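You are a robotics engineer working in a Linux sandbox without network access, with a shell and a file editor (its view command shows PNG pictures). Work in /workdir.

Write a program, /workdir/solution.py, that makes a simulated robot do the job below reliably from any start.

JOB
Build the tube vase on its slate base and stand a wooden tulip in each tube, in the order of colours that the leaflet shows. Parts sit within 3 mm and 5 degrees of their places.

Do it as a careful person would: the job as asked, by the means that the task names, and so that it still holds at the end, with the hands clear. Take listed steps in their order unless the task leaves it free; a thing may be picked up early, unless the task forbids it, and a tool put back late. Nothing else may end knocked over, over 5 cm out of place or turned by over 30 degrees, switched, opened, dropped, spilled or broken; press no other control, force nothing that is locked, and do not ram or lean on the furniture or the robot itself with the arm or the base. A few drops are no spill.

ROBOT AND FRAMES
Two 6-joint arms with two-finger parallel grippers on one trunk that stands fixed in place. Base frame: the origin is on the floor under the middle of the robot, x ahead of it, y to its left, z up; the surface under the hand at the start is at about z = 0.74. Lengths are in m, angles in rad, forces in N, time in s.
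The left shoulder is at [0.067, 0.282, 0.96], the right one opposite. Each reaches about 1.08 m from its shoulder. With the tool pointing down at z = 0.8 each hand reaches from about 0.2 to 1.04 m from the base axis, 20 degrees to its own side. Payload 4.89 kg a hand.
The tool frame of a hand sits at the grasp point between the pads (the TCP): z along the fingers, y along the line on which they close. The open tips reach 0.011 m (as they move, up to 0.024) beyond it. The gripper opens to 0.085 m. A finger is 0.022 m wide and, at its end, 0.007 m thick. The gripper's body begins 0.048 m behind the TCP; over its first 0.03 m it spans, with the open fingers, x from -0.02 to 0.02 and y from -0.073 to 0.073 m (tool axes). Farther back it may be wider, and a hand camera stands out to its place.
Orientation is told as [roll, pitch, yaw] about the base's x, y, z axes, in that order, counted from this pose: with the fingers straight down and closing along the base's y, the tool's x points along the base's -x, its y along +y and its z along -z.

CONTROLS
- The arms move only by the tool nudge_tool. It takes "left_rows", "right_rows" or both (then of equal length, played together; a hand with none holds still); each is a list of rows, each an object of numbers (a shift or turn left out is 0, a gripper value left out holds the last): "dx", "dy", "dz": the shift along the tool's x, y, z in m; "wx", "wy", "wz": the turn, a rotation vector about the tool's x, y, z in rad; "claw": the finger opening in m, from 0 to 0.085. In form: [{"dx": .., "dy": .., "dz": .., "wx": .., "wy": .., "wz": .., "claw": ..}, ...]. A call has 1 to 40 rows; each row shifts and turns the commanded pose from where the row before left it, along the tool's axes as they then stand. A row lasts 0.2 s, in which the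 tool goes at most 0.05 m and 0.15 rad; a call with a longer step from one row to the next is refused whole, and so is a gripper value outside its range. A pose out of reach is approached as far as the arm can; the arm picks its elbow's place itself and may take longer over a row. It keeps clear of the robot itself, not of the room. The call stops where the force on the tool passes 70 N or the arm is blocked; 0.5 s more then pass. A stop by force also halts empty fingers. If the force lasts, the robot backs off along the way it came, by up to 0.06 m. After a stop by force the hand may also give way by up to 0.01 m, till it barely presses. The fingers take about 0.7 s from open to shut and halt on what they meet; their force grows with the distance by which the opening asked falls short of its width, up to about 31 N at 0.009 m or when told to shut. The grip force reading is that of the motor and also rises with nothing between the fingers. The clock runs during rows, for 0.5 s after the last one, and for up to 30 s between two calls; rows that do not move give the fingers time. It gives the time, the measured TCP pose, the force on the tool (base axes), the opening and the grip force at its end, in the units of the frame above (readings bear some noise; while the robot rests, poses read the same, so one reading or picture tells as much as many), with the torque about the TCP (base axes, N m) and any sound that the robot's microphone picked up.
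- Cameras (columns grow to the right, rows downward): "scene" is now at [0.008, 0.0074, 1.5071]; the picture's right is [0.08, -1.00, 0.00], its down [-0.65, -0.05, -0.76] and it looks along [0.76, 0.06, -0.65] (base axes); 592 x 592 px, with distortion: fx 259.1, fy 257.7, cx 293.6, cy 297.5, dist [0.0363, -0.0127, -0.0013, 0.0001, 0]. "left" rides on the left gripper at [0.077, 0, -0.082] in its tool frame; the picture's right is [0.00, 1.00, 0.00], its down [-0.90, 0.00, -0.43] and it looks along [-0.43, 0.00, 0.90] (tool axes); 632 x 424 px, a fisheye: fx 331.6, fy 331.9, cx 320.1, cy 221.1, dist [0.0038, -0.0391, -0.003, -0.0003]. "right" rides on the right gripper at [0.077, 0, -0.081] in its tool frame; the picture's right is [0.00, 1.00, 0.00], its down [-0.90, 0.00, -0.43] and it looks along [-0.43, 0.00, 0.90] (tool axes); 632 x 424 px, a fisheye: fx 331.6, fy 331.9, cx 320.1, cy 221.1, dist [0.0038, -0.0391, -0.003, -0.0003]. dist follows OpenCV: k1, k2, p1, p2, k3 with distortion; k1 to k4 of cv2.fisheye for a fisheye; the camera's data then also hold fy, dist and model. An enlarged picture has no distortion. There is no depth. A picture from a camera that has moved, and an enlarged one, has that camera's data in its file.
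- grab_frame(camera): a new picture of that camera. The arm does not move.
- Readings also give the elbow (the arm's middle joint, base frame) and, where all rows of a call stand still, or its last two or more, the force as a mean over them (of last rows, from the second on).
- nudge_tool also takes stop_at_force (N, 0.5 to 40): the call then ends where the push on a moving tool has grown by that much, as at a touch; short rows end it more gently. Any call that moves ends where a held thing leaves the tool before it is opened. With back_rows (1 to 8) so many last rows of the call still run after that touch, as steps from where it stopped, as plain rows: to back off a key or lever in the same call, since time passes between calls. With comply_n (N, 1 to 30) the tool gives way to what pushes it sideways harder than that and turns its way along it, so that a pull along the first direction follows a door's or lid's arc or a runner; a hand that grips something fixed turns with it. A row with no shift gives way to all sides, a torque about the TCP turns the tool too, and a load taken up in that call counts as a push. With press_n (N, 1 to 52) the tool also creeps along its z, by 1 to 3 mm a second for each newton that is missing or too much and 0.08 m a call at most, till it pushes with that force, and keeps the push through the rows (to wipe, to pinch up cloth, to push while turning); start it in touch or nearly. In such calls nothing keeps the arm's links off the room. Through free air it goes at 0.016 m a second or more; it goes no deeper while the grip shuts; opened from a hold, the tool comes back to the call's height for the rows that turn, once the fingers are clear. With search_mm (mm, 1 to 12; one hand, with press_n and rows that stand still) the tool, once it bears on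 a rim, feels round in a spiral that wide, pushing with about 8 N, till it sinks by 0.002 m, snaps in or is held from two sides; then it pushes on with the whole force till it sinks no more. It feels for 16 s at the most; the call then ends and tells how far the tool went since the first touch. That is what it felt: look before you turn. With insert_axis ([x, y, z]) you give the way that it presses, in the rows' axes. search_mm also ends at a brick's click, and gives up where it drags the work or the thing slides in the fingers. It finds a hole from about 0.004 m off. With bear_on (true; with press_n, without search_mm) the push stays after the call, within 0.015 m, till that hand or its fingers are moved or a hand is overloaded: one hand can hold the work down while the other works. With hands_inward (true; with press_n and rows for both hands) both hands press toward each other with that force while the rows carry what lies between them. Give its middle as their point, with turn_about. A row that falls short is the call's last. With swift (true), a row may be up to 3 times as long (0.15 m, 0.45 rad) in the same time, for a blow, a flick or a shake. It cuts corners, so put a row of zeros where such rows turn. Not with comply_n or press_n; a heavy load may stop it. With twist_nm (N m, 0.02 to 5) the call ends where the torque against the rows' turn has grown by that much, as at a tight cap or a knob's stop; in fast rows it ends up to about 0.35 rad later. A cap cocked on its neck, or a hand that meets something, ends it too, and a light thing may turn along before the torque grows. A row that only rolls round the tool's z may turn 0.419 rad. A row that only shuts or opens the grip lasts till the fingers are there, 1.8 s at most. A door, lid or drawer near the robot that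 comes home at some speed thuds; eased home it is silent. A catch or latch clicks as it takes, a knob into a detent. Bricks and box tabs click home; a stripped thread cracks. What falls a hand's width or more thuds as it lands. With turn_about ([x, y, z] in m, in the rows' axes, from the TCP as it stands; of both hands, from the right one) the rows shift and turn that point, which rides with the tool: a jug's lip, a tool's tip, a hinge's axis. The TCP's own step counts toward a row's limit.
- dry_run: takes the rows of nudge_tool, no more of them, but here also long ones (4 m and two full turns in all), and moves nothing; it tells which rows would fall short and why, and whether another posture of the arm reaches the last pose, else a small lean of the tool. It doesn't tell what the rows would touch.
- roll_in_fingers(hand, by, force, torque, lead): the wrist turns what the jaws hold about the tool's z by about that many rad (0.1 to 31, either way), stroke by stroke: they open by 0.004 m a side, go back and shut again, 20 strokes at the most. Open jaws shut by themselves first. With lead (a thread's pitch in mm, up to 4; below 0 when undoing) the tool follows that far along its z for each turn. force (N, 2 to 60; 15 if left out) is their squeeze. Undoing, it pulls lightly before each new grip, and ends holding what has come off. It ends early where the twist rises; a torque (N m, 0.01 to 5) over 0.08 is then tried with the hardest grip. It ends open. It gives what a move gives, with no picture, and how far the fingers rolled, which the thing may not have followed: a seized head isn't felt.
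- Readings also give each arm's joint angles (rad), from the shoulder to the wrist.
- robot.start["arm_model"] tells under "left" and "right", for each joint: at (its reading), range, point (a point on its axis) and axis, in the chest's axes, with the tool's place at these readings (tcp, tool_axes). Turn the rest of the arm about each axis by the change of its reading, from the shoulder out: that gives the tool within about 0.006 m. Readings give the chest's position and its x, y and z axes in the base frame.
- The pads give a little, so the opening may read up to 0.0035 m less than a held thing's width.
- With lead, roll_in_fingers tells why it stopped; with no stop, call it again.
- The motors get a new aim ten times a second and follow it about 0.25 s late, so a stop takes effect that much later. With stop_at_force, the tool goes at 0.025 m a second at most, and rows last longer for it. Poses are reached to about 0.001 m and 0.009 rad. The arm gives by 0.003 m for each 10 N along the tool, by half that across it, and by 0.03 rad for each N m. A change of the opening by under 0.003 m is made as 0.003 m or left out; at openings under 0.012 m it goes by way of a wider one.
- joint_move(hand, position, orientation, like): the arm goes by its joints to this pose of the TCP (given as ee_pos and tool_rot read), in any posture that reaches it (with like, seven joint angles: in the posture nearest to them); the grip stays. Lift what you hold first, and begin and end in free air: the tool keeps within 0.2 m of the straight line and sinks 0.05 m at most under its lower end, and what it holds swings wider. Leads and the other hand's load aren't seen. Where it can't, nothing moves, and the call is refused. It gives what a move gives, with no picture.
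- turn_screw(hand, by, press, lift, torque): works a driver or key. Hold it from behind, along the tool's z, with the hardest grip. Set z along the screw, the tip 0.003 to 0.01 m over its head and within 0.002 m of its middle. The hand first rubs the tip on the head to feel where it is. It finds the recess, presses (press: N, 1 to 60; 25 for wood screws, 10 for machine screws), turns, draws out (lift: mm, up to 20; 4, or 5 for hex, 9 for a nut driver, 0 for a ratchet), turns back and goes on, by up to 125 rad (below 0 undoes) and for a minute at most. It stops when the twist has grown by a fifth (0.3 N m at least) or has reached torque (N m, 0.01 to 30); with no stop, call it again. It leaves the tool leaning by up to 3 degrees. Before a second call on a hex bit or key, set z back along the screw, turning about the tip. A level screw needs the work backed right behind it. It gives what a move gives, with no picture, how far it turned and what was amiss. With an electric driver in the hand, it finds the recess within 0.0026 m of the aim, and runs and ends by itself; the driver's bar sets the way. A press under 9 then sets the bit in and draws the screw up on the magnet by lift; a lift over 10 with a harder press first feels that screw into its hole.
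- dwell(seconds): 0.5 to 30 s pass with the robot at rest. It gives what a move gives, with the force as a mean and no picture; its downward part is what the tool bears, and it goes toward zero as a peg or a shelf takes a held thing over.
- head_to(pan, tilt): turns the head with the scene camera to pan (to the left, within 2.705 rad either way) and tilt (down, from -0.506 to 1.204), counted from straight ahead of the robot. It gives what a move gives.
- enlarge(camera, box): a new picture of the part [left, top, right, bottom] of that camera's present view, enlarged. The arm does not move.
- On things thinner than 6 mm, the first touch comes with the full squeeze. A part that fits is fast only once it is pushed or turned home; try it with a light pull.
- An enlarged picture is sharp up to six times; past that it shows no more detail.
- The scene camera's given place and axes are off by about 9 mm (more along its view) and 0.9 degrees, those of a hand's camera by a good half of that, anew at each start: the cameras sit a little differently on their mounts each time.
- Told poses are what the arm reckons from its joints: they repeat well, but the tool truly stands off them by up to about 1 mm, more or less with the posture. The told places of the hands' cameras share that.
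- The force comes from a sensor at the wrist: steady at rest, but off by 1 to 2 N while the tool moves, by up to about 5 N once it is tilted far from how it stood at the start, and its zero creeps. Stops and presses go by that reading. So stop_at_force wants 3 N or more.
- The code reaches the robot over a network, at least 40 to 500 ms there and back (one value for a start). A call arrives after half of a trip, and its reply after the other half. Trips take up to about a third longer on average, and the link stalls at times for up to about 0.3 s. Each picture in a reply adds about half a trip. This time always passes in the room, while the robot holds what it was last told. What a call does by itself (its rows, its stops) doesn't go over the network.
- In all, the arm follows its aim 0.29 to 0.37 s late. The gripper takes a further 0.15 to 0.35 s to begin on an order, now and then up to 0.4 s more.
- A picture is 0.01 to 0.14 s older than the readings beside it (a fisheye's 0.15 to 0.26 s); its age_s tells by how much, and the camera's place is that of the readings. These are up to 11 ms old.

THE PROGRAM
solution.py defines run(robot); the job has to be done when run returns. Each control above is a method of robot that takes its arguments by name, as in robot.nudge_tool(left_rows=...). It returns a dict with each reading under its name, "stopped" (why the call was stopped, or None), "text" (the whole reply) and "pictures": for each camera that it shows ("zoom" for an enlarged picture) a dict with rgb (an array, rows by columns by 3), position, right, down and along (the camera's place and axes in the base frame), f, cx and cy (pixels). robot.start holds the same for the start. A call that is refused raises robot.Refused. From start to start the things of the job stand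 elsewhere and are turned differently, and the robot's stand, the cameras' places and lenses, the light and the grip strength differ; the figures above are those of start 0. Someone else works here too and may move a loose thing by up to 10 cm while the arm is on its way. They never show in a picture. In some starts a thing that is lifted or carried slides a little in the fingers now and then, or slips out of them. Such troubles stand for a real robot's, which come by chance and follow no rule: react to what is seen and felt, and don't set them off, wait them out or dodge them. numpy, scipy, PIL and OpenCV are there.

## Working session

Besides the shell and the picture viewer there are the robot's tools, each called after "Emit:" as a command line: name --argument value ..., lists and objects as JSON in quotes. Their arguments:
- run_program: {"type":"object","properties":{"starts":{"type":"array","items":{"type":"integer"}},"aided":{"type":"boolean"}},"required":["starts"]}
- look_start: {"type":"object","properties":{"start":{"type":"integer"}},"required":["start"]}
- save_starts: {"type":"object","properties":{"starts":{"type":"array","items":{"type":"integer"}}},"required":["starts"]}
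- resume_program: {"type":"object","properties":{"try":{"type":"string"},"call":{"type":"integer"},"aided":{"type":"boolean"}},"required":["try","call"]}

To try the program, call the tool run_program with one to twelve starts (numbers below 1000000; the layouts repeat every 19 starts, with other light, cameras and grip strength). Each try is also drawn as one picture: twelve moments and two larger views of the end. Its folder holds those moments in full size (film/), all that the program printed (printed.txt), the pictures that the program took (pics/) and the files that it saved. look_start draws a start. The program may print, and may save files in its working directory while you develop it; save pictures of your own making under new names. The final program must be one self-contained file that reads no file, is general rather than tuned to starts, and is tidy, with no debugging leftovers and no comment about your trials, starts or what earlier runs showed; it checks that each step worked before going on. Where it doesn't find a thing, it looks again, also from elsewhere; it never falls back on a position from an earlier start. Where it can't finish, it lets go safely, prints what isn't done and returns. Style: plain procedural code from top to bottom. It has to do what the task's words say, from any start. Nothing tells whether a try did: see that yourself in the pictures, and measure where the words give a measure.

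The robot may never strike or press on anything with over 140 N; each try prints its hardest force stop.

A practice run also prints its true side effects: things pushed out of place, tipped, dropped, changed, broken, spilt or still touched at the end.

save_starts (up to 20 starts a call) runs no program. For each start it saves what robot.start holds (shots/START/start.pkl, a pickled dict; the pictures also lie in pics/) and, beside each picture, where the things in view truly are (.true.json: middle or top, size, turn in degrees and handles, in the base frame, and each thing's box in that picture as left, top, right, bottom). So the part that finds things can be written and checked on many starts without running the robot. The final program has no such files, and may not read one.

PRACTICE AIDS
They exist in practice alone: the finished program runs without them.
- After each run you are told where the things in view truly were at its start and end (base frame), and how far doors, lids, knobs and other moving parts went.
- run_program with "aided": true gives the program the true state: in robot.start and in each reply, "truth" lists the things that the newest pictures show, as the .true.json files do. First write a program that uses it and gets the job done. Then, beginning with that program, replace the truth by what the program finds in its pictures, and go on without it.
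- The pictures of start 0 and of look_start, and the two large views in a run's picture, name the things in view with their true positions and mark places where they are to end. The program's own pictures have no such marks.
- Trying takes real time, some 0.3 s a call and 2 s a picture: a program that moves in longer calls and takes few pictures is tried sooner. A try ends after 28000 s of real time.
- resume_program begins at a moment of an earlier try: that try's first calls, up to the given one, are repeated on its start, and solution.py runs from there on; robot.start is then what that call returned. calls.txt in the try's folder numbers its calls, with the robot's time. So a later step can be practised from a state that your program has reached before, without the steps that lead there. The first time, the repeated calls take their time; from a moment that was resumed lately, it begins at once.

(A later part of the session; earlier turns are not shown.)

```bash
cd /workdir; cat src/80_run*; cat src/60_plan*
```

```text
# ---------------------------------------------------------------------------------------------
# The steps, and going on after one went wrong
# ---------------------------------------------------------------------------------------------

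# The leaflet's steps: what they are called, the kind of part, and its place in the slate's frame.
ORDINALS = ("first", "second", "third", "fourth", "fifth")
STEPS = ([(f"the {side} upright", "upright", shift(0, SIDE[side] * SLOT, SLATE_HEIGHT)) for side in HANDS]
         + [("the wide rail", "wide rail", shift(z=SLATE_HEIGHT + LOWER_STEP)),
            ("the narrow rail", "narrow rail", shift(z=SLATE_HEIGHT + UPPER_STEP))]
         + [(f"the {ordinal} tube from the left", "tube", shift(0, y, SLATE_HEIGHT - SOCKET_DEPTH))
            for ordinal, y in zip(ORDINALS, HOLES)]
         + [(f"the {ordinal} tulip from the right", "tulip", shift(0, y, SLATE_HEIGHT - SOCKET_DEPTH + TUBE_FLOOR))
            for ordinal, y in zip(ORDINALS, HOLES[::-1])])


def open_steps():
    return [step for step in STEPS if not any(np.allclose(step[2], place) for place in state["places"].values())]


def colour_gaps(name):
    """How unlike each of the leaflet's five colours a tulip is."""
    return np.array([np.linalg.norm(hue_of(dot) - hue_of(state["colours"][name])) for dot in state["wanted"]])


def hole_of(place):
    return np.abs(HOLES - place[1, 3]).argmin()


def share_out(names, places):
    """These tulips in the order in which their colours best match the leaflet's for these places."""
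    unlike = [[colour_gaps(name)[hole_of(place)] ** 2 for name in names] for place in places]
    return [names[index] for index in linear_sum_assignment(unlike)[1]]


def parts_for(kind, place):
    """The loose parts that may go to a place."""
    names = [name for name in state["things"] if kind_of(name) == kind and name not in state["places"]]
    if kind != "tulip":
        return names
    places = [other for _, other_kind, other in open_steps() if other_kind == kind]
    return [name for name, other in zip(share_out(names, places), places) if hole_of(other) == hole_of(place)]


def check_colours():
    """The loose tulips must have the colours that are still wanted; if they seem not to, they are all sought anew."""
    pairs = [(parts_for(kind, place)[0], place) for _, kind, place in open_steps() if kind == "tulip"]
    log('colours', [colour_gaps(name)[hole_of(place)] - colour_gaps(name).min() for name, place in pairs])
    if any(colour_gaps(name)[hole_of(place)] > colour_gaps(name).min() + 0.25 for name, place in pairs):
        for name, _ in pairs:
            lose(name, "tulip", pose_of(name))
        raise Trouble("the tulips' colours, as seen so far, are not those of the leaflet")


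def plan_put_down(hand):
    """The stops on the way to a resting place from which the held part can be taken again, and the way down there.
    At worst, it goes straight down."""
    name, start = state["held"][hand][0], state["aim"][hand]
    kind, drop = kind_of(name), shift(z=state["table"] - corners_of(kind_of(name), held_pose(hand))[:, 2].min())
    seat = seat_of(next(place for _, other, place in open_steps() if other == kind))
    plans = [(2, [start], drop @ held_pose(hand), drop @ start, drop @ start, start)]
    for rest, touch, last, stand_off in ways_to_rest(hand):
        stops = next(filter(None, (route(hand, raised(touch, height)) for height in (CARRY, 0.08, 0.12, 0.18))), None)
        if stops is not None:
            note(name, kind, rest)
            plans.append((best_plan([name], seat) is None, stops, rest, touch, last, stand_off))
            note(name, kind, None)
        if plans[-1][0] == 0:
            break
    log('put down', name, [(p[0], middle_of(kind, p[2]), p[2][:3, 2], lean_and_spin(p[3]), lean_and_spin(p[4])) for p in [min(plans, key=lambda plan: plan[0])]])
    return min(plans, key=lambda plan: plan[0])[1:]


def still_holds(hand):
    """True if the hand holds a part. One that has left the fingers is noted as lost."""
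    if state["held"][hand]:
        name = state["held"][hand][0]
        set_fingers(hand, 0.0)
        if finger_gap(hand) < 0.003:
            lose(name, kind_of(name), held_pose(hand))
            state["held"][hand] = None
    return state["held"][hand] is not None


def put_down(hand):
    """Puts the held part down. The hand creeps all the way, since the part may hang otherwise than it seems to,
    and looks at it again if it meets something too early."""
    name = state["held"][hand][0]
    for attempt in range(4):
        if attempt and not still_holds(hand):
            raise Trouble(f"the {name} has slipped out of the fingers")
        if attempt:
            lift_clear(hand)
            find_hold(hand)
        stops, rest, touch, last, stand_off = plan_put_down(hand)
        heights = (*np.arange(stops[-1][2, 3] - touch[2, 3], 0.007, -0.004), *np.arange(0.006, -0.003, -0.001))
        if feel(hand, way_through([state["aim"][hand], *stops], 0.005), 10):
            feel(hand, [raised(touch, height) for height in heights], 7)
        log('touch', (tool_pose(hand) - touch)[:3, 3] * 1000, state["readings"][hand + "_wrist_force"])
        if apart(tool_pose(hand), touch) < 0.012:
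            if apart(touch, last) > 0.001:
                feel(hand, way_through([state["aim"][hand], last], 0.003), 7)
            break
    log('put', (tool_pose(hand) - last)[:3, 3] * 1000, state["readings"][hand + "_wrist_force"])
    set_fingers(hand, finger_gap(hand) + 2 * ROOM[kind_of(name)])
    state["held"][hand] = None
    note(name, kind_of(name), rest)
    move(hand, [raised(state["aim"][hand], CLEAR), state["aim"][hand] @ inverse(last) @ stand_off], pace=0.4)


def clear_hands():
    """Lets things come to rest, notes what has left the fingers, puts down what has not, and parks both hands."""
    state["readings"] = state["robot"].dwell(seconds=1.5)
    for hand in HANDS:
        state["aim"][hand] = tool_pose(hand)
        if still_holds(hand) or finger_gap(hand) < 0.08:
            lift_clear(hand)
    for hand in sorted(HANDS, key=lambda hand: state["held"][hand] is not None):
        if state["held"][hand]:
            put_down(hand)
        park(hand)


def check_seats():
    """Looks at the seats that were filled last, down to a part that is there, and at the next for parts that slid in."""
    borne = None
    for name, place in reversed(list(state["places"].items())):
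        if borne in (None, kind_of(name)):
            if is_seated(name, place):
                borne = kind_of(name)
            else:
                del state["places"][name]
                lose(name, kind_of(name), seat_of(place))
    set_slate(pose_of("slate"))
    for _, kind, place in open_steps():
        for name in [name for name in parts_for(kind, place) if pose_of(name) is None or apart(pose_of(name), seat_of(place)) < 0.02][:1]:
            if is_seated(name, place):
                set_seated(name, place)


def add_part(kind, place):
    """Brings a part to its place, or first to where it can be taken better."""
    if kind == "tulip":
        check_colours()
    names = parts_for(kind, place)
    plan = best_plan(names, seat_of(place))
    if plan is not None:
        pick(*plan)
        return assemble(plan[1], place)
    plan = best_rescue(names)
    if plan is None:
        raise Trouble(f"no hand can take a {kind} where it lies")
    name, hand = plan[:2]
    pick(*plan)
    put_down(hand)
    park(hand)
    lose(name, kind, pose_of(name))
    find_lost()


def build():
    """Does the steps in their order. After trouble, and at the end, it looks how things stand."""
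    unsure = False
    for _ in range(len(STEPS) + 16):
        try:
            if unsure or not open_steps():
                clear_hands()
                check_vase()
                check_seats()
                take_stock()
                unsure = False
                if not open_steps():
                    return
            snapshot()  # dev
            add_part(*open_steps()[0][1:])
        except (Trouble, state["robot"].Refused) as trouble:
            log('TROUBLE', str(trouble))
            print(f"Trouble: {trouble}.")
            unsure = True
    clear_hands()


def run(robot):
    try:
        if resumed(robot): set_slate(pose_of("slate")); return build()  # dev
        begin(robot)
        survey()
        build()
    except (Trouble, Impasse, robot.Refused) as trouble:
        print(f"Stopped: {trouble}.")
    undone = [title for title, _, _ in open_steps()]
    standing = [name for name in TULIPS if name in state["places"]]
    if not undone and share_out(standing, [state["places"][name] for name in standing]) != standing:
        undone.append("the order of the colours")
    print("Not done: " + ", ".join(undone) + "." if undone else "The vase is built and the tulips stand in the leaflet's order.")
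# ---------------------------------------------------------------------------------------------
# Choosing the hand and the grip
# ---------------------------------------------------------------------------------------------

CLEAR = 0.03        # the fingers come down on a part, and leave it, straight over this height
CARRY = 0.045       # how far over its place a part is lifted, and how far over its opening it arrives

# For each kind of part: the room beside it for the open fingers, how far over its opening it is lined up,
# the push that seats it, in how many turns about its z it is the same, and the heights over its seat at
# which it enters an opening.
ROOM = {"upright": 0.009, "wide rail": 0.007, "narrow rail": 0.007, "tube": 0.008, "tulip": 0.009}
HOVER = {"upright": 0.008, "wide rail": 0.008, "narrow rail": 0.008, "tube": 0.008, "tulip": 0.018}
PUSH = {"upright": 14, "wide rail": 14, "narrow rail": 14, "tube": 8, "tulip": 4}
TURNS = {"upright": 2, "wide rail": 2, "narrow rail": 2, "tube": 24, "tulip": 24}
ENTRIES = {"upright": (TENON,), "wide rail": (UPRIGHT_TOP - LOWER_STEP, UPPER_STEP - LOWER_STEP),
           "narrow rail": (UPRIGHT_TOP - UPPER_STEP,), "tulip": (TUBE_LENGTH - TUBE_FLOOR,),
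           "tube": tuple(step + SOCKET_DEPTH for step in (UPPER_STEP + RAIL_HEIGHT, LOWER_STEP + RAIL_HEIGHT, 0.0))}


def width_of(kind, held_at):
    """How wide a part is between the fingers."""
    if kind == "upright":
        return 0.012 if abs(held_at[1, 1]) > 0.7 else 0.038
    return {"wide rail": 0.056, "narrow rail": 0.042, "tube": 2 * TUBE_RADIUS, "tulip": 2 * STEM_RADIUS}[kind]


def opening_for(kind, held_at, leaving=False):
    """How far the fingers open round a part; they leave a tulip widely, because it then leans on the rim of its tube."""
    return 0.045 if leaving and kind == "tulip" else width_of(kind, held_at) + 2 * ROOM[kind]


def grip(kind, lean, low, depth, along=0.0, spin=0.0):
    """The tool's pose in a part's frame: the pads reach down to `low`, and `depth` past the part's middle."""
    tips = turn(z=spin) @ shift(along, 0, low + depth * np.cos(lean) + 0.011 * abs(np.sin(lean))) @ turn(y=-lean) @ DOWN
    return tips @ shift(z=depth - finger_reach(width_of(kind, tips)))


def tip_grip(kind, lean, low):
    """A grip by the very tips, for a part that lies on the table."""
    past = {"upright": 0.004, "tube": 0.0095, "tulip": 0.006}[kind]
    return grip(kind, lean, low, (past - 0.011 * abs(np.cos(lean))) / abs(np.sin(lean)), spin=np.pi / 2 * (kind == "upright"))


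def grips_of(kind, fallen):
    """The grips by which a kind of part can be brought to its seat, each with a price."""
    if fallen:
        low, best = {"upright": (0.06, 1.0), "tube": (TUBE_LENGTH - 0.021, 0.9), "tulip": (LEAF_FOOT - 0.025, 1.35)}[kind]
        return [(tip_grip(kind, side * lean, low), 0.5 * abs(lean - best) + 0.2 * (side < 0))
                for lean in (0.9, 1.05, 1.2, 1.35, 1.5) for side in (1, -1)]
    if kind == "upright":
        return [(grip(kind, lean, low, 0.014), 0.3 * abs(lean - 0.5) + price)
                for lean in (-0.3, 0.0, 0.25, 0.5, 0.7, 0.9, 1.1) for low, price in ((0.064, 0.0), (0.078, 0.15))]
    if kind == "tube":
        return [(grip(kind, lean, TUBE_LENGTH - 0.021, 0.009), 0.5 * abs(lean - 0.7)) for lean in (0.0, 0.3, 0.5, 0.7, 0.9, 1.1)]
    if kind == "tulip":
        return [(grip(kind, lean, LEAF_FOOT - 0.025, 0.009), 0.5 * abs(lean - 1.3)) for lean in (1.05, 1.2, 1.35, 1.5)]
    return [(grip(kind, lean, 0.002, 0.005, along, np.pi / 2), abs(lean - 0.1) + 12 * abs(along))
            for lean in (-0.4, -0.2, 0.0, 0.2, 0.4, 0.6) for along in (0.0, -0.024, 0.024, -0.05, 0.05)]


def has_fallen(name):
    pose = pose_of(name)
    if kind_of(name) == "tulip":
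        return apply(pose, (0, 0, 0.13))[2] < state["table"] + 0.024
    return kind_of(name) in SLENDER and pose[2, 2] < 0.7


def raised(pose, height):
    return shift(z=height) @ pose


def last_height(kind, held_at):
    """How far over its seat a part is let go, because lower down the fingers would meet the rim of its opening."""
    if kind not in ("tube", "tulip"):
        return 0.0
    tips = apply(held_at, [(x, 0, finger_reach(width_of(kind, held_at))) for x in (-0.011, 0.011)])
    return max(0.0, ENTRIES[kind][0] + 0.0025 - tips[:, 2].min())


def way_out(hand, tool, opening, boxes, rise):
    """The cost and the end of the best way for empty fingers from a grip: up by `rise`, then up or back."""
    balls, best = gripper_balls(opening), (np.inf, None)
    if crowding(hand, [tool], balls, boxes) < np.inf:
        for share in (0.0, 0.5, 1.0) if rise else (1.0,):
            end = shift(*0.08 * unit(np.array([0, 0, 1 - share]) - share * tool[:3, 2])) @ raised(tool, rise)
            cost = crowding(hand, way_through([tool, raised(tool, rise), end], 0.025), balls, boxes) + 0.1 * abs(share - 0.5)
            best = min(best, (cost, end), key=lambda way: way[0])
    return best


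def awkwardness(hand, tool):
    """A small price for a wrist that is turned away from the way the arm comes."""
    outward = tool[:2, 3] - state["shoulder"][hand][:2]
    return 0.08 * (lean_and_spin(tool)[1] - np.arctan2(outward[1], outward[0])) ** 2


def best_pick(hand, name, held_at, boxes):
    """The cost, the grip in the part's frame and the stand-off pose for taking a part by one of its like grips.
    A grip that has been tried before costs more."""
    kind, options = kind_of(name), [(np.inf, None, None)]
    for step in range(TURNS[kind]):
        turned = turn(z=2 * np.pi * step / TURNS[kind]) @ held_at
        tool = pose_of(name) @ turned
        if tool[2, 2] < -0.3:
            cost, stand_off = way_out(hand, tool, opening_for(kind, held_at), boxes, CLEAR)
            cost += sum(apart(tool, tried) < 0.012 and angle_between(tool, tried) < 0.2 for tried in state["tried"])
            options.append((cost + awkwardness(hand, tool) + 5 * tool[2, 1] ** 2, turned, stand_off))
    return min(options, key=lambda option: option[0])


def best_place(hand, kind, held_at, seat, boxes):
    """The cost, the turn of the part about its z and the way out, for setting it on its seat by this grip."""
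    options = [(np.inf, None, None)]
    for step in range(TURNS[kind]):
        spin = turn(z=2 * np.pi * step / TURNS[kind])
        tool = seat @ spin @ held_at
        last = raised(tool, last_height(kind, held_at))
        way = way_through([last, raised(tool, ENTRIES[kind][0] + CARRY)], 0.025)
        cost = crowding(hand, way, gripper_balls(width_of(kind, held_at)), boxes)
        if cost < np.inf:
            leaving, stand_off = way_out(hand, last, opening_for(kind, held_at, leaving=True), boxes, 0.0 if kind == "tulip" else CLEAR)
            options.append((cost + leaving / 2 + awkwardness(hand, tool), spin, stand_off))
    return min(options, key=lambda option: option[0])


def best_plan(names, seat):
    """The part of these, the hand, the grip and the stand-off pose that bring it to its seat with the most room."""
    best, least, kind = None, np.inf, kind_of(names[0])
    for fallen in {has_fallen(name) for name in names}:
        for hand, (held_at, price) in itertools.product(HANDS, grips_of(kind, fallen)):
            if price < least:
                price += best_place(hand, kind, held_at, seat, obstacles(names if len(names) == 1 else ()))[0]
            for name in names:
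                if price < least and has_fallen(name) == fallen:
                    cost, turned, stand_off = best_pick(hand, name, held_at, obstacles([name]))
                    if price + cost < least:
                        best, least = (name, hand, turned, stand_off), price + cost
    log('plan', least, best and best[:2], best and lean_and_spin(pose_of(best[0]) @ best[2]))
    return best




def best_rescue(names):
    """A plan for merely getting hold of one of these parts, where none can go straight to its seat."""
    kind, options = kind_of(names[0]), [(np.inf, None)]
    lows = {"upright": (0.042, 0.066), "tube": (0.005, 0.03, 0.06, 0.09, 0.115), "tulip": (0.04, 0.08, 0.12)}.get(kind, ())
    for name, hand, low, slant, side in itertools.product(names, HANDS, lows, np.arange(-0.9, 1.0, 0.3), (1, -1)):
        cost, turned, stand_off = best_pick(hand, name, tip_grip(kind, side * (np.pi / 2 + slant), low), obstacles([name]))
        options.append((cost + 0.3 * abs(slant) + 3 * abs(low - np.mean(lows)), (name, hand, turned, stand_off)))
    log('rescue', min(option[0] for option in options))
    return min(options, key=lambda option: option[0])[1]


def free_spots():
    """Places on the table where the kit lay, before the block and the slate, and on top of these two."""
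    tops = [apply(pose_of(name), (0, 0, SHAPES[name]["height"])) for name in ("block", "slate")]
    return tops + [np.array([state["near bound"] + ahead, y, state["table"]]) for ahead in (0.03, 0.08, 0.13)
                   for y in np.arange(tops[0][1] - 0.05, tops[1][1] + 0.11, 0.05)]


def propped(pose, angle):
    """A lying tulip's pose with its head lifted by this angle, or its foot if the angle is below zero."""
    end = shift(*apply(pose, (0, 0, HEAD_MIDDLE if angle < 0 else 0.0)))
    return end @ turn(*angle * unit(np.cross(pose[:3, 2], (0, 0, 1)))) @ inverse(end) @ pose


def swung_back(hand):
    """How the held tulip would lie in the fingers at the angle at which it was taken."""
    name, hold = state["held"][hand]
    origin, taken_at = state["taken from"][name]
    first, pinch = inverse(taken_at) @ origin, pinch_of(hand)
    return pinch @ turn(y=np.arctan2(first[0, 2], first[2, 2]) - np.arctan2(hold[0, 2], hold[2, 2])) @ inverse(pinch) @ hold


def way_down(hand, rest, angle, boxes, cost):
    """The cost, the part's pose, and the tool's poses at the first touch, at letting go and standing off, for resting
    the held part like this. A tulip that has swung in the fingers comes down at an angle; its lower end then levers it back."""
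    name, hold = state["held"][hand]
    touch = last = propped(rest, angle) @ inverse(hold)
    if angle:
        last = raised(rest @ inverse(swung_back(hand)), 0.003)
        cost += abs(angle) + crowding(hand, way_through([touch, last]), gripper_balls(finger_gap(hand)), boxes)
    leaving, stand_off = way_out(hand, last, finger_gap(hand) + 2 * ROOM[kind_of(name)], boxes, CLEAR)
    return cost + leaving, rest, touch, last, stand_off


def best_spot(hand, rest, angle, boxes):
    """The best way down for resting the held part like this on free ground."""
    name, hold = state["held"][hand]
    kind, load, best = kind_of(name), part_balls(kind_of(name)), (np.inf,)
    spins = [rest @ turn(z=2 * np.pi * step / TURNS[kind]) for step in range(TURNS[kind])]
    rest = min(spins, key=lambda pose: round((propped(pose, angle) @ inverse(hold))[2, 2], 3))
    for part in [shift(*place) @ rest for place in free_spots()]:
        tool = propped(part, angle) @ inverse(hold)
        if tool[2, 2] < -0.3 and corners_of(kind, part)[:, 0].min() > state["near bound"] - 0.005:
            cost = awkwardness(hand, tool) + 0.5 * (part[2, 2] < 0.7)
            cost += crowding(hand, [raised(tool, 0.008)], np.c_[apply(hold, load[:, :3]), load[:, 3]], boxes, room=0.03)
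            if cost < best[0]:
                best = min(best, way_down(hand, part, angle, boxes, cost), key=lambda way: way[0])
    return best


def ways_to_rest(hand):
    """The ways down for the held part, the best first; where it came from is preferred."""
    name, boxes, ways = state["held"][hand][0], obstacles(), []
    kind, (origin, taken_at) = kind_of(name), state["taken from"][name]
    for angle in (0.0, -0.15, 0.15, -0.3, 0.3, -0.45, 0.45, -0.6, 0.6, -0.75) if kind == "tulip" else (0.0,):
        ways += [way_down(hand, origin, angle, boxes, -3.0)] + [best_spot(hand, rest, angle, boxes) for rest in rests_of(kind, 30)]
    ways = sorted((way for way in ways if way[0] < np.inf), key=lambda way: way[0])
    log('rests', [round(way[0], 1) for way in ways[:12]])
    return [way[1:] for way in ways[:12]] + [(origin, taken_at, taken_at, raised(taken_at, 0.08))]
```

```bash
cd /workdir; cat src/10_head* src/40_motion*; cat dev/ed.py dev/build.sh dev/resume.sh dev/chk2.py
```

```text
"""Builds the tube vase on its slate base and stands a tulip in each tube.

Poses are 4 x 4 matrices in the robot's base frame, lengths are in metres. Every part is
found by matching the edges of its shape to enlarged pictures; every move is checked against
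the arm's reach and against the parts found so far.
"""
import itertools

import cv2
import numpy as np
from scipy.optimize import least_squares, linear_sum_assignment
from scipy.spatial.transform import Rotation

HANDS = ("left", "right")
CAMERAS = ("scene", *HANDS)
OTHER = {"left": "right", "right": "left"}
SIDE = {"left": 1.0, "right": -1.0}
DOWN = np.diag([-1.0, 1.0, -1.0, 1.0])      # the tool's axes with the fingers straight down

state = {}      # the robot, its last readings, and all that is known of cameras and things


class Trouble(Exception):
    """A step did not work; the text says what was seen or felt."""


class Impasse(Exception):
    """The job cannot go on; the text says why."""


# ---------------------------------------------------------------------------------------------
# Frames
# ---------------------------------------------------------------------------------------------

def shift(x=0.0, y=0.0, z=0.0):
    pose = np.eye(4)
    pose[:3, 3] = x, y, z
    return pose


def turn(x=0.0, y=0.0, z=0.0):
    """The turn by the rotation vector (x, y, z)."""
    pose = np.eye(4)
    pose[:3, :3] = cv2.Rodrigues(np.array([x, y, z], float))[0]
    return pose


def step_of(twist):
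    return shift(*twist[:3]) @ turn(*twist[3:])


def twist_of(pose):
    return np.r_[pose[:3, 3], Rotation.from_matrix(pose[:3, :3]).as_rotvec()]


def inverse(pose):
    return np.linalg.inv(pose)


def apply(pose, points):
    return np.asarray(points) @ pose[:3, :3].T + pose[:3, 3]


def unit(vectors):
    return vectors / (np.linalg.norm(vectors, axis=-1, keepdims=True) + 1e-12)


def yaw_of(pose):
    return np.arctan2(pose[1, 0], pose[0, 0])


def apart(first, second):
    return np.linalg.norm(first[:3, 3] - second[:3, 3])


def leaning(heading, lean, spin=0.0):
    """Tool axes that point `lean` off straight down toward `heading`, spun about the fingers."""
    return turn(z=heading) @ turn(y=-lean) @ turn(z=spin - heading) @ DOWN


# ---------------------------------------------------------------------------------------------
# The arms: reach and clearance
# ---------------------------------------------------------------------------------------------

UPPER_ARM, FOREARM, WRIST_LINK, TOOL_LENGTH = 0.425, 0.392, 0.1, 0.242
UPPER_ARM_OFFSET, WRIST_OFFSET = 0.15, 0.1333       # inward from the plane of the forearm
MAX_SPAN = 0.807        # from the shoulder to the forearm's end, with the elbow still a little bent


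def tool_pose(hand):
    pose = shift(*state["readings"][hand + "_ee_pos"])
    pose[:3, :3] = Rotation.from_euler("xyz", state["readings"][hand + "_tool_rot"]).as_matrix()
    return pose @ DOWN


def finger_gap(hand):
    return state["readings"][hand + "_finger_gap"]


def finger_reach(gap):
    """How far the tips stand out beyond the tool's point; they swing forward as they close."""
    return np.sqrt(0.0575 ** 2 - (gap / 2 - 0.0057) ** 2) - 0.033


def pinch_of(hand):
    """The middle of where the pads bear on a part, in the tool's frame."""
    return shift(z=finger_reach(finger_gap(hand)) - 0.01)


def gripper_balls(gap):
    """The gripper and its camera as balls (x, y, z, radius) in the tool's frame, with some room added."""
    half, tips = gap / 2, finger_reach(gap)
    balls = [(0, 0, z, 0.048) for z in (-0.105, -0.14, -0.175, -0.21)] + [(0.083, 0, -0.093, 0.033), (0.055, 0, -0.11, 0.024)]
    for x, y in itertools.product((-1, 1), repeat=2):
        balls += [(x * 0.007, y * (half + 0.004), tips - z, 0.0048) for z in (0.004, 0.012, 0.02, 0.028, 0.035)]
        balls += [(x * 0.005, y * (half + 0.011), tips - 0.04, 0.014), (x * 0.005, y * (half + 0.021), tips - 0.054, 0.015),
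                  (x * 0.008, y * (half / 2 + 0.008), -0.06, 0.016), (x * 0.005, y * (0.05 + half / 4), -0.066, 0.019),
                  (x * 0.005, y * (0.046 + half / 4), -0.088, 0.021)]
    return np.array(balls)


def part_balls(kind):
    """A part's bulk as balls in its own frame."""
    balls = []
    for *middle, a, b, c, rounding in SHAPES[kind]["boxes"]:
        half = np.array([a + rounding, b + rounding, c])
        radius = half.min()
        axes = [np.linspace(radius - h, h - radius, 1 + int(np.ceil((h - radius) / 0.011 - 1e-6))) for h in half]
        balls += [(*(np.array(middle) + at), radius + 0.001) for at in itertools.product(*axes)]
    return np.array(balls)


def arm_balls(hand, poses):
    """For each tool pose, the arm as balls, and the strain of that posture: 0 is easy, 1 is at a limit."""
    shoulder, fingers = state["shoulder"][hand], poses[:, :3, 2]
    wrist = poses[:, :3, 3] - TOOL_LENGTH * fingers
    x, y, _ = (wrist - shoulder).T
    pan = np.arctan2(y, x) + SIDE[hand] * np.arcsin(np.minimum(1, WRIST_OFFSET / np.hypot(x, y)))
    across = np.c_[-np.sin(pan), np.cos(pan), np.zeros(len(pan))]
    link = unit(np.cross(fingers, across))
    bend = wrist - WRIST_LINK * link
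    end = bend + SIDE[hand] * WRIST_OFFSET * across
    span = np.linalg.norm(end - shoulder, axis=1, keepdims=True)
    toward = (end - shoulder) / span
    part = np.minimum((span ** 2 + UPPER_ARM ** 2 - FOREARM ** 2) / (2 * span), UPPER_ARM)
    elbow = shoulder + part * toward + np.sqrt(UPPER_ARM ** 2 - part ** 2) * np.cross(toward, across)
    roll = np.arccos(np.clip(-(poses[:, :3, 0] * link).sum(axis=1), -1, 1))
    strain = np.max([(span[:, 0] - 0.76) / (MAX_SPAN - 0.76), (0.36 - span[:, 0]) / 0.08, (roll - 2.0) / 0.7,
                     (np.abs((fingers * across).sum(axis=1)) - 0.7) / 0.2, (-link[:, 2] - 0.6) / 0.25, np.zeros(len(pan))], axis=0)
    centres = [wrist, wrist - 0.015 * fingers, (wrist + bend) / 2, bend - 0.015 * link, (bend + end) / 2, end + SIDE[hand] * 0.008 * across]
    centres += [end + k * (elbow - end) for k in (0.15, 0.3, 0.45, 0.6, 0.8, 1.0)]
    centres += [elbow + k * (shoulder - elbow) - SIDE[hand] * UPPER_ARM_OFFSET * across for k in (0.0, 0.2, 0.4)]
    return np.concatenate([np.stack(centres, axis=1), np.full((len(pan), len(centres), 1), 0.062)], axis=2), strain


def obstacles(ignore=(), arm=None, later=()):
    """The room, the things on the table and perhaps an arm (as it is, and with its tool at `later` poses), as boxes."""
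    table = state["table"] + state["keep over"]
    boxes = [(shift(1.1, -0.5, table - 0.2), np.array([0.65, 1.5, 0.2]), 0),
             (shift(0.5, state["left bound"] + 0.2, 1.0), np.array([1.5, 0.2, 1.0]), 0), *state["backdrop"]]
    for name, thing in state["things"].items():
        if name not in ignore and thing["pose"] is not None:
            sway = 0.005 if thing["kind"] == "tulip" and name in state["places"] else 0.0
            boxes += [(pose, half, rounding + sway * rounding / 0.016) for pose, half, rounding in placed_boxes(thing["kind"], thing["pose"])]
    for tool in [tool_pose(arm), *later] if arm else ():
        boxes += [(tool @ shift(0.015, 0, -0.1), np.array([0.115, 0.1, 0.15]), 0)]
        boxes += [(shift(*ball[:3]), np.array([0, 0, 0.08]), 0.085) for ball in arm_balls(arm, tool[None])[0][0]]
    return [np.array(column) for column in zip(*boxes)]


def gaps_to(centres, radii, boxes):
    """The gaps between balls and boxes, with the boxes along the first axis."""
    poses, halves, roundings = boxes
    outside = np.maximum(np.abs((centres.reshape(-1, 3) - poses[:, None, :3, 3]) @ poses[:, :3, :3]) - halves[:, None], 0)
    level = np.maximum(np.hypot(outside[..., 0], outside[..., 1]) - roundings[:, None], 0)
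    return np.hypot(level, outside[..., 2]).reshape(len(poses), *centres.shape[:-1]) - radii


def crowding(hand, poses, balls, boxes, room=0.015):
    """A cost for passing through these tool poses: infinite if one is out of reach or touches something."""
    poses = np.asarray(poses)
    arm, strain = arm_balls(hand, poses)
    if strain.max() > 1:
        return np.inf
    carried = balls[:, :3] @ poses[:, :3, :3].transpose(0, 2, 1) + poses[:, None, :3, 3]
    cost = strain.max() ** 2
    for centres, radii, space in ((carried, balls[:, 3], room), (arm[..., :3], arm[0, :, 3], 0.03)):
        middles = centres.mean(axis=1)
        spread = (np.linalg.norm(centres - middles[:, None], axis=2) + radii).max()
        near = gaps_to(middles, spread, boxes).min(axis=1) < space
        gaps = gaps_to(centres, radii, [column[near] for column in boxes]).min(axis=2)
        if (gaps < 0).any():
            return np.inf
        tight = np.maximum(0, 1 - gaps / space) ** 2
        cost += (tight.max(axis=1) + tight.mean(axis=1)).sum() / 2
    return cost


# ---------------------------------------------------------------------------------------------
# The arms: moves
# ---------------------------------------------------------------------------------------------

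def lean_and_spin(pose):
    fingers = pose[:3, 2]
    lean = unit(np.array([fingers[1], -fingers[0], 0.0])) * np.arccos(np.clip(-fingers[2], -1, 1))
    return lean, yaw_of(turn(*-lean) @ pose @ DOWN)


def between(start, goal, shares):
    """Poses along the straight way; the spin never goes round by the back, where the wrist has its stop."""
    shares = np.asarray(shares, float)[:, None]
    (lean_0, spin_0), (lean_1, spin_1) = lean_and_spin(start), lean_and_spin(goal)
    leans = Rotation.from_rotvec(lean_0 + shares * (lean_1 - lean_0))
    spins = Rotation.from_rotvec((spin_0 + shares * (spin_1 - spin_0)) * np.array([0, 0, 1]))
    poses = np.tile(np.eye(4), (len(shares), 1, 1))
    poses[:, :3, :3] = (leans * spins).as_matrix() @ DOWN[:3, :3]
    poses[:, :3, 3] = start[:3, 3] + shares * (goal[:3, 3] - start[:3, 3])
    return poses


def angle_between(start, goal):
    (lean_0, spin_0), (lean_1, spin_1) = lean_and_spin(start), lean_and_spin(goal)
    lean, spin = np.linalg.norm(lean_1 - lean_0), abs(spin_1 - spin_0)
    return np.sqrt(lean ** 2 + spin ** 2 + 1.5 * lean * spin)


def way_through(stops, spacing=0.015):
    """Closely spaced poses on the way through these stops."""
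    counts = [2 + int(max(apart(a, b), 0.15 * angle_between(a, b)) / spacing) for a, b in zip(stops, stops[1:])]
    return np.concatenate([between(a, b, np.linspace(0, 1, n)) for a, b, n in zip(stops, stops[1:], counts)])


def play(hand, poses, rest=1, gap=None, **options):
    """Sends the tool through these poses, a row for each. Gives True if no stop ended the move."""
    rows = []
    for before, after in zip([state["aim"][hand], *poses], poses):
        rows.append(dict(zip(("dx", "dy", "dz", "wx", "wy", "wz"), map(float, twist_of(inverse(before) @ after)))))
    rows += [{"dx": 0.0} for _ in range(rest)]
    if gap is not None:
        rows[0]["claw"] = float(gap)
    for first in range(0, len(rows), 40):
        state["readings"] = state["robot"].nudge_tool(**{hand + "_rows": rows[first:first + 40]}, **options)
        if state["readings"]["stopped"]:
            state["aim"][hand] = tool_pose(hand)
            return False
    if len(poses):
        state["aim"][hand] = poses[-1]
    return True


def miss_of(hand, goal):
    miss = twist_of(inverse(goal) @ tool_pose(hand))
    return np.linalg.norm(miss[:3]), np.linalg.norm(miss[3:])


def move(hand, stops, gap=None, pace=1.0):
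    """Moves through free air by straight lines, easing in and out of each stop. After a knock it only creeps."""
    poses = []
    for start, goal in zip([state["aim"][hand], *stops], stops):
        count = 1 + int(1.6 * max(apart(start, goal) / 0.048, angle_between(start, goal) / 0.14) / pace)
        times = np.arange(1, count + 1) / count
        poses += list(between(start, goal, times - 0.6 * np.sin(2 * np.pi * times) / (2 * np.pi)))
    if not play(hand, poses, gap=gap, **({"stop_at_force": 12} if state["knocked"] else {})):
        state["knocked"] |= any(word in state["readings"]["stopped"] for word in ("force", "block"))
        raise Trouble(f"the {hand} hand was stopped: {state['readings']['stopped']}")
    distance, angle = miss_of(hand, stops[-1])
    if distance > 0.003 or angle > 0.02:
        state["aim"][hand] = tool_pose(hand)
        log('astray', distance, angle)
    if distance > 0.015 or angle > 0.08:
        raise Trouble(f"the {hand} hand fell short of where it was sent")


def settle(hand, goal):
    """Moves a short way, and works off what the readings show to be left."""
    for attempt in range(4):
        move(hand, [goal], pace=0.6)
        distance, angle = miss_of(hand, goal)
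        if distance < 0.0004 and angle < 0.003:
            return
        if attempt < 3:
            state["aim"][hand] = tool_pose(hand)


def feel(hand, poses, force):
    """Creeps through these poses, and stops where it is pushed back by this force. Gives True if it got through."""
    return play(hand, poses, rest=0, stop_at_force=force)


def set_fingers(hand, gap):
    play(hand, [], rest=3, gap=gap)


def carried_balls(hand, gap=None):
    """The gripper's balls together with those of what it holds, which may have slid down in the fingers."""
    balls = gripper_balls(max(finger_gap(hand), gap or 0.0))
    if state["held"][hand]:
        name, hold = state["held"][hand]
        load = part_balls(state["things"][name]["kind"])
        balls = np.vstack([balls, *(np.c_[apply(hold @ shift(z=slide), load[:, :3]), load[:, 3]] for slide in (0.0, -0.02))])
    return balls


def route(hand, goal, gap=None):
    """The stops of the best free way to the goal: straight, or up, over and down. None if there is none."""
    start, balls, boxes = state["aim"][hand], carried_balls(hand, gap), obstacles(arm=OTHER[hand])
    ways = [[goal]]
    top = max(start[2, 3], goal[2, 3])
    for rise, pull_start, pull_goal in itertools.product((0.0, 0.04, 0.09, 0.15, 0.21), (0.0, 0.06, 0.14), (0.0, 0.06, 0.14)):
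        vias = []
        for pose, pull in ((start, pull_start), (goal, pull_goal)):
            inward = pull * unit(state["shoulder"][hand][:2] - pose[:2, 3])
            vias.append(shift(*inward, top + rise - pose[2, 3]) @ pose)
        ways.append([via for via, end in zip(vias, (start, goal)) if apart(via, end) > 0.001] + [goal])
    best, least = None, np.inf
    lengths = [sum(apart(a, b) + 0.03 for a, b in zip([start, *way], way)) for way in ways]
    for index in np.argsort(lengths):
        if 2 * lengths[index] >= least:
            break
        poses = way_through([start, *ways[index]], 0.02)
        away = np.linalg.norm(poses[:, :3, 3] - start[:3, 3], axis=1) > 0.012
        away[-1] = True
        cost = 2 * lengths[index] + crowding(hand, poses[away], balls, boxes, room=0.03)
        if cost < least:
            best, least = ways[index], cost
    return best


def travel(hand, goal, gap=None):
    stops = route(hand, goal, gap)
    if stops is None:
        raise Trouble(f"the {hand} hand has no free way to {np.round(goal[:3, 3], 3)}")
    move(hand, stops, gap, 0.8 if state["held"][hand] else 1.0)


def lookout(hand):
    """The pose in which a hand overlooks the table and hides none of it from the scene camera."""
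    place, heading, lean = {"left": ((0.38, -0.13, 0.5), -0.3, 0.3), "right": ((0.36, -0.08, 0.36), 0.7, 0.55)}[hand]
    return shift(*np.add((*state["shoulder"][hand][:2], state["table"]), place)) @ leaning(heading, lean, heading)


def park(hand):
    """Takes the hand back to its lookout, after the other hand if that is in the way."""
    if apart(lookout(hand), state["aim"][hand]) > 0.01:
        for mover in (hand,) if route(hand, lookout(hand), 0.085) else (OTHER[hand], hand):
            travel(mover, lookout(mover), None if state["held"][mover] else 0.085)


def looking(hand, target, distance, axes, aside=0.0):
    """The tool's pose, with these axes, in which the hand's camera sees a place from this far, ahead or aside."""
    seen = state["mount"][hand][:3, 3] + distance * unit(np.array([-0.2, aside, 1.0]))
    return shift(*target - axes[:3, :3] @ seen) @ axes


def view(hand, target, distance, heading=0.0, lean=0.0, spin=0.0):
    """Brings the hand's camera to look at a place, leaning further outward where the reach asks for it."""
    outward = unit(np.asarray(target[:2]) - state["shoulder"][hand][:2])
    for extra, farther in itertools.product((0.0, 0.15, 0.3, 0.45, 0.6, 0.8), (0.0, 0.05)):
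        x, y = lean * np.array([np.cos(heading), np.sin(heading)]) + extra * outward
        pose = looking(hand, target, distance + farther, leaning(np.arctan2(y, x), np.hypot(x, y), spin))
        if crowding(hand, [pose], gripper_balls(0.085), obstacles(arm=OTHER[hand])) < 0.9:
            stops = route(hand, pose, 0.085)
            if stops is not None:
                move(hand, stops, 0.085)
                return True
    return False


import re
def sub(f,a,b):
    f='/workdir/src/'+f; s=open(f).read(); assert s.count(a)==1,(f,s.count(a),a); open(f,'w').write(s.replace(a,b))
def func(f,name,new):
    """replace the top-level function `name`"""
    f='/workdir/src/'+f; s=open(f).read()
    m=re.search(r'^def %s\(.*?(?=^\S|\Z)'%name,s,re.S|re.M); assert m,name
    m=re.search(r'^def %s\(.*?\n(?=\n\n\S|\n*\Z)'%name,s,re.S|re.M)
    open(f,'w').write(s[:m.start()]+(new.strip('\n')+'\n' if new.strip() else '')+(s[m.end():] if new.strip() else s[m.end():].lstrip('\n')))
cd /workdir; cat src/*.py dev/log.py dev/rec.py > solution.py; python -c "import ast;ast.parse(open('/workdir/solution.py').read())"
# usage: resume.sh RUN CALL [extra.py]
cd /workdir; sh dev/build.sh; [ -n "$3" ] && cat $3 >> solution.py
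python - "$1" "$2" <<'P'
import sys,base64
open('/workdir/solution.py','a').write('\nSNAP = %r\n'%base64.b64encode(open(f'/workdir/runs/{sys.argv[1]}/snap_{sys.argv[2]}.pkl','rb').read()).decode())
P
"""the five last scene close-ups (one for each tulip), warped into one view for each try"""
import sys, glob, json, cv2, numpy as np
tiles=[]
for d in sorted(glob.glob('/workdir/runs/%s_start*'%sys.argv[1])):
    n=d.split('start')[-1]; zs=sorted(glob.glob(d+'/pics/*_zoom.png'))
    use=[zs[i] for i in (-18,-15,-12,-6,-3,-9)]
    def KR(z):
        c=json.load(open(z.replace('.png','.json'))); return np.array([[c['f'],0,c['cx']],[0,c['f'],c['cy']],[0,0,1]])@np.array([c['right'],c['down'],c['along']]),c
    M,c=KR(use[-1]); h,w=cv2.imread(use[-1]).shape[:2]; s=300/h
    T=np.array([[s,0,208-s*w/2],[0,s,160-s*h/2],[0,0,1]])@M
    t=np.zeros((320,416,3),np.uint8)
    for z in use:
        im=cv2.imread(z); H=T@np.linalg.inv(KR(z)[0])
        m=cv2.warpPerspective(np.ones(im.shape[:2],np.uint8),H,(416,320),flags=cv2.INTER_NEAREST)>0
        t[m]=cv2.warpPerspective(im,H,(416,320),borderMode=cv2.BORDER_REPLICATE)[m]
    cv2.putText(t,n,(4,20),0,0.7,(0,0,255),2); tiles.append(t)
while len(tiles)%3: tiles.append(np.zeros_like(tiles[0]))
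cv2.imwrite('/workdir/v/a.png',np.vstack([np.hstack(tiles[i:i+3]) for i in range(0,len(tiles),3)]))
```

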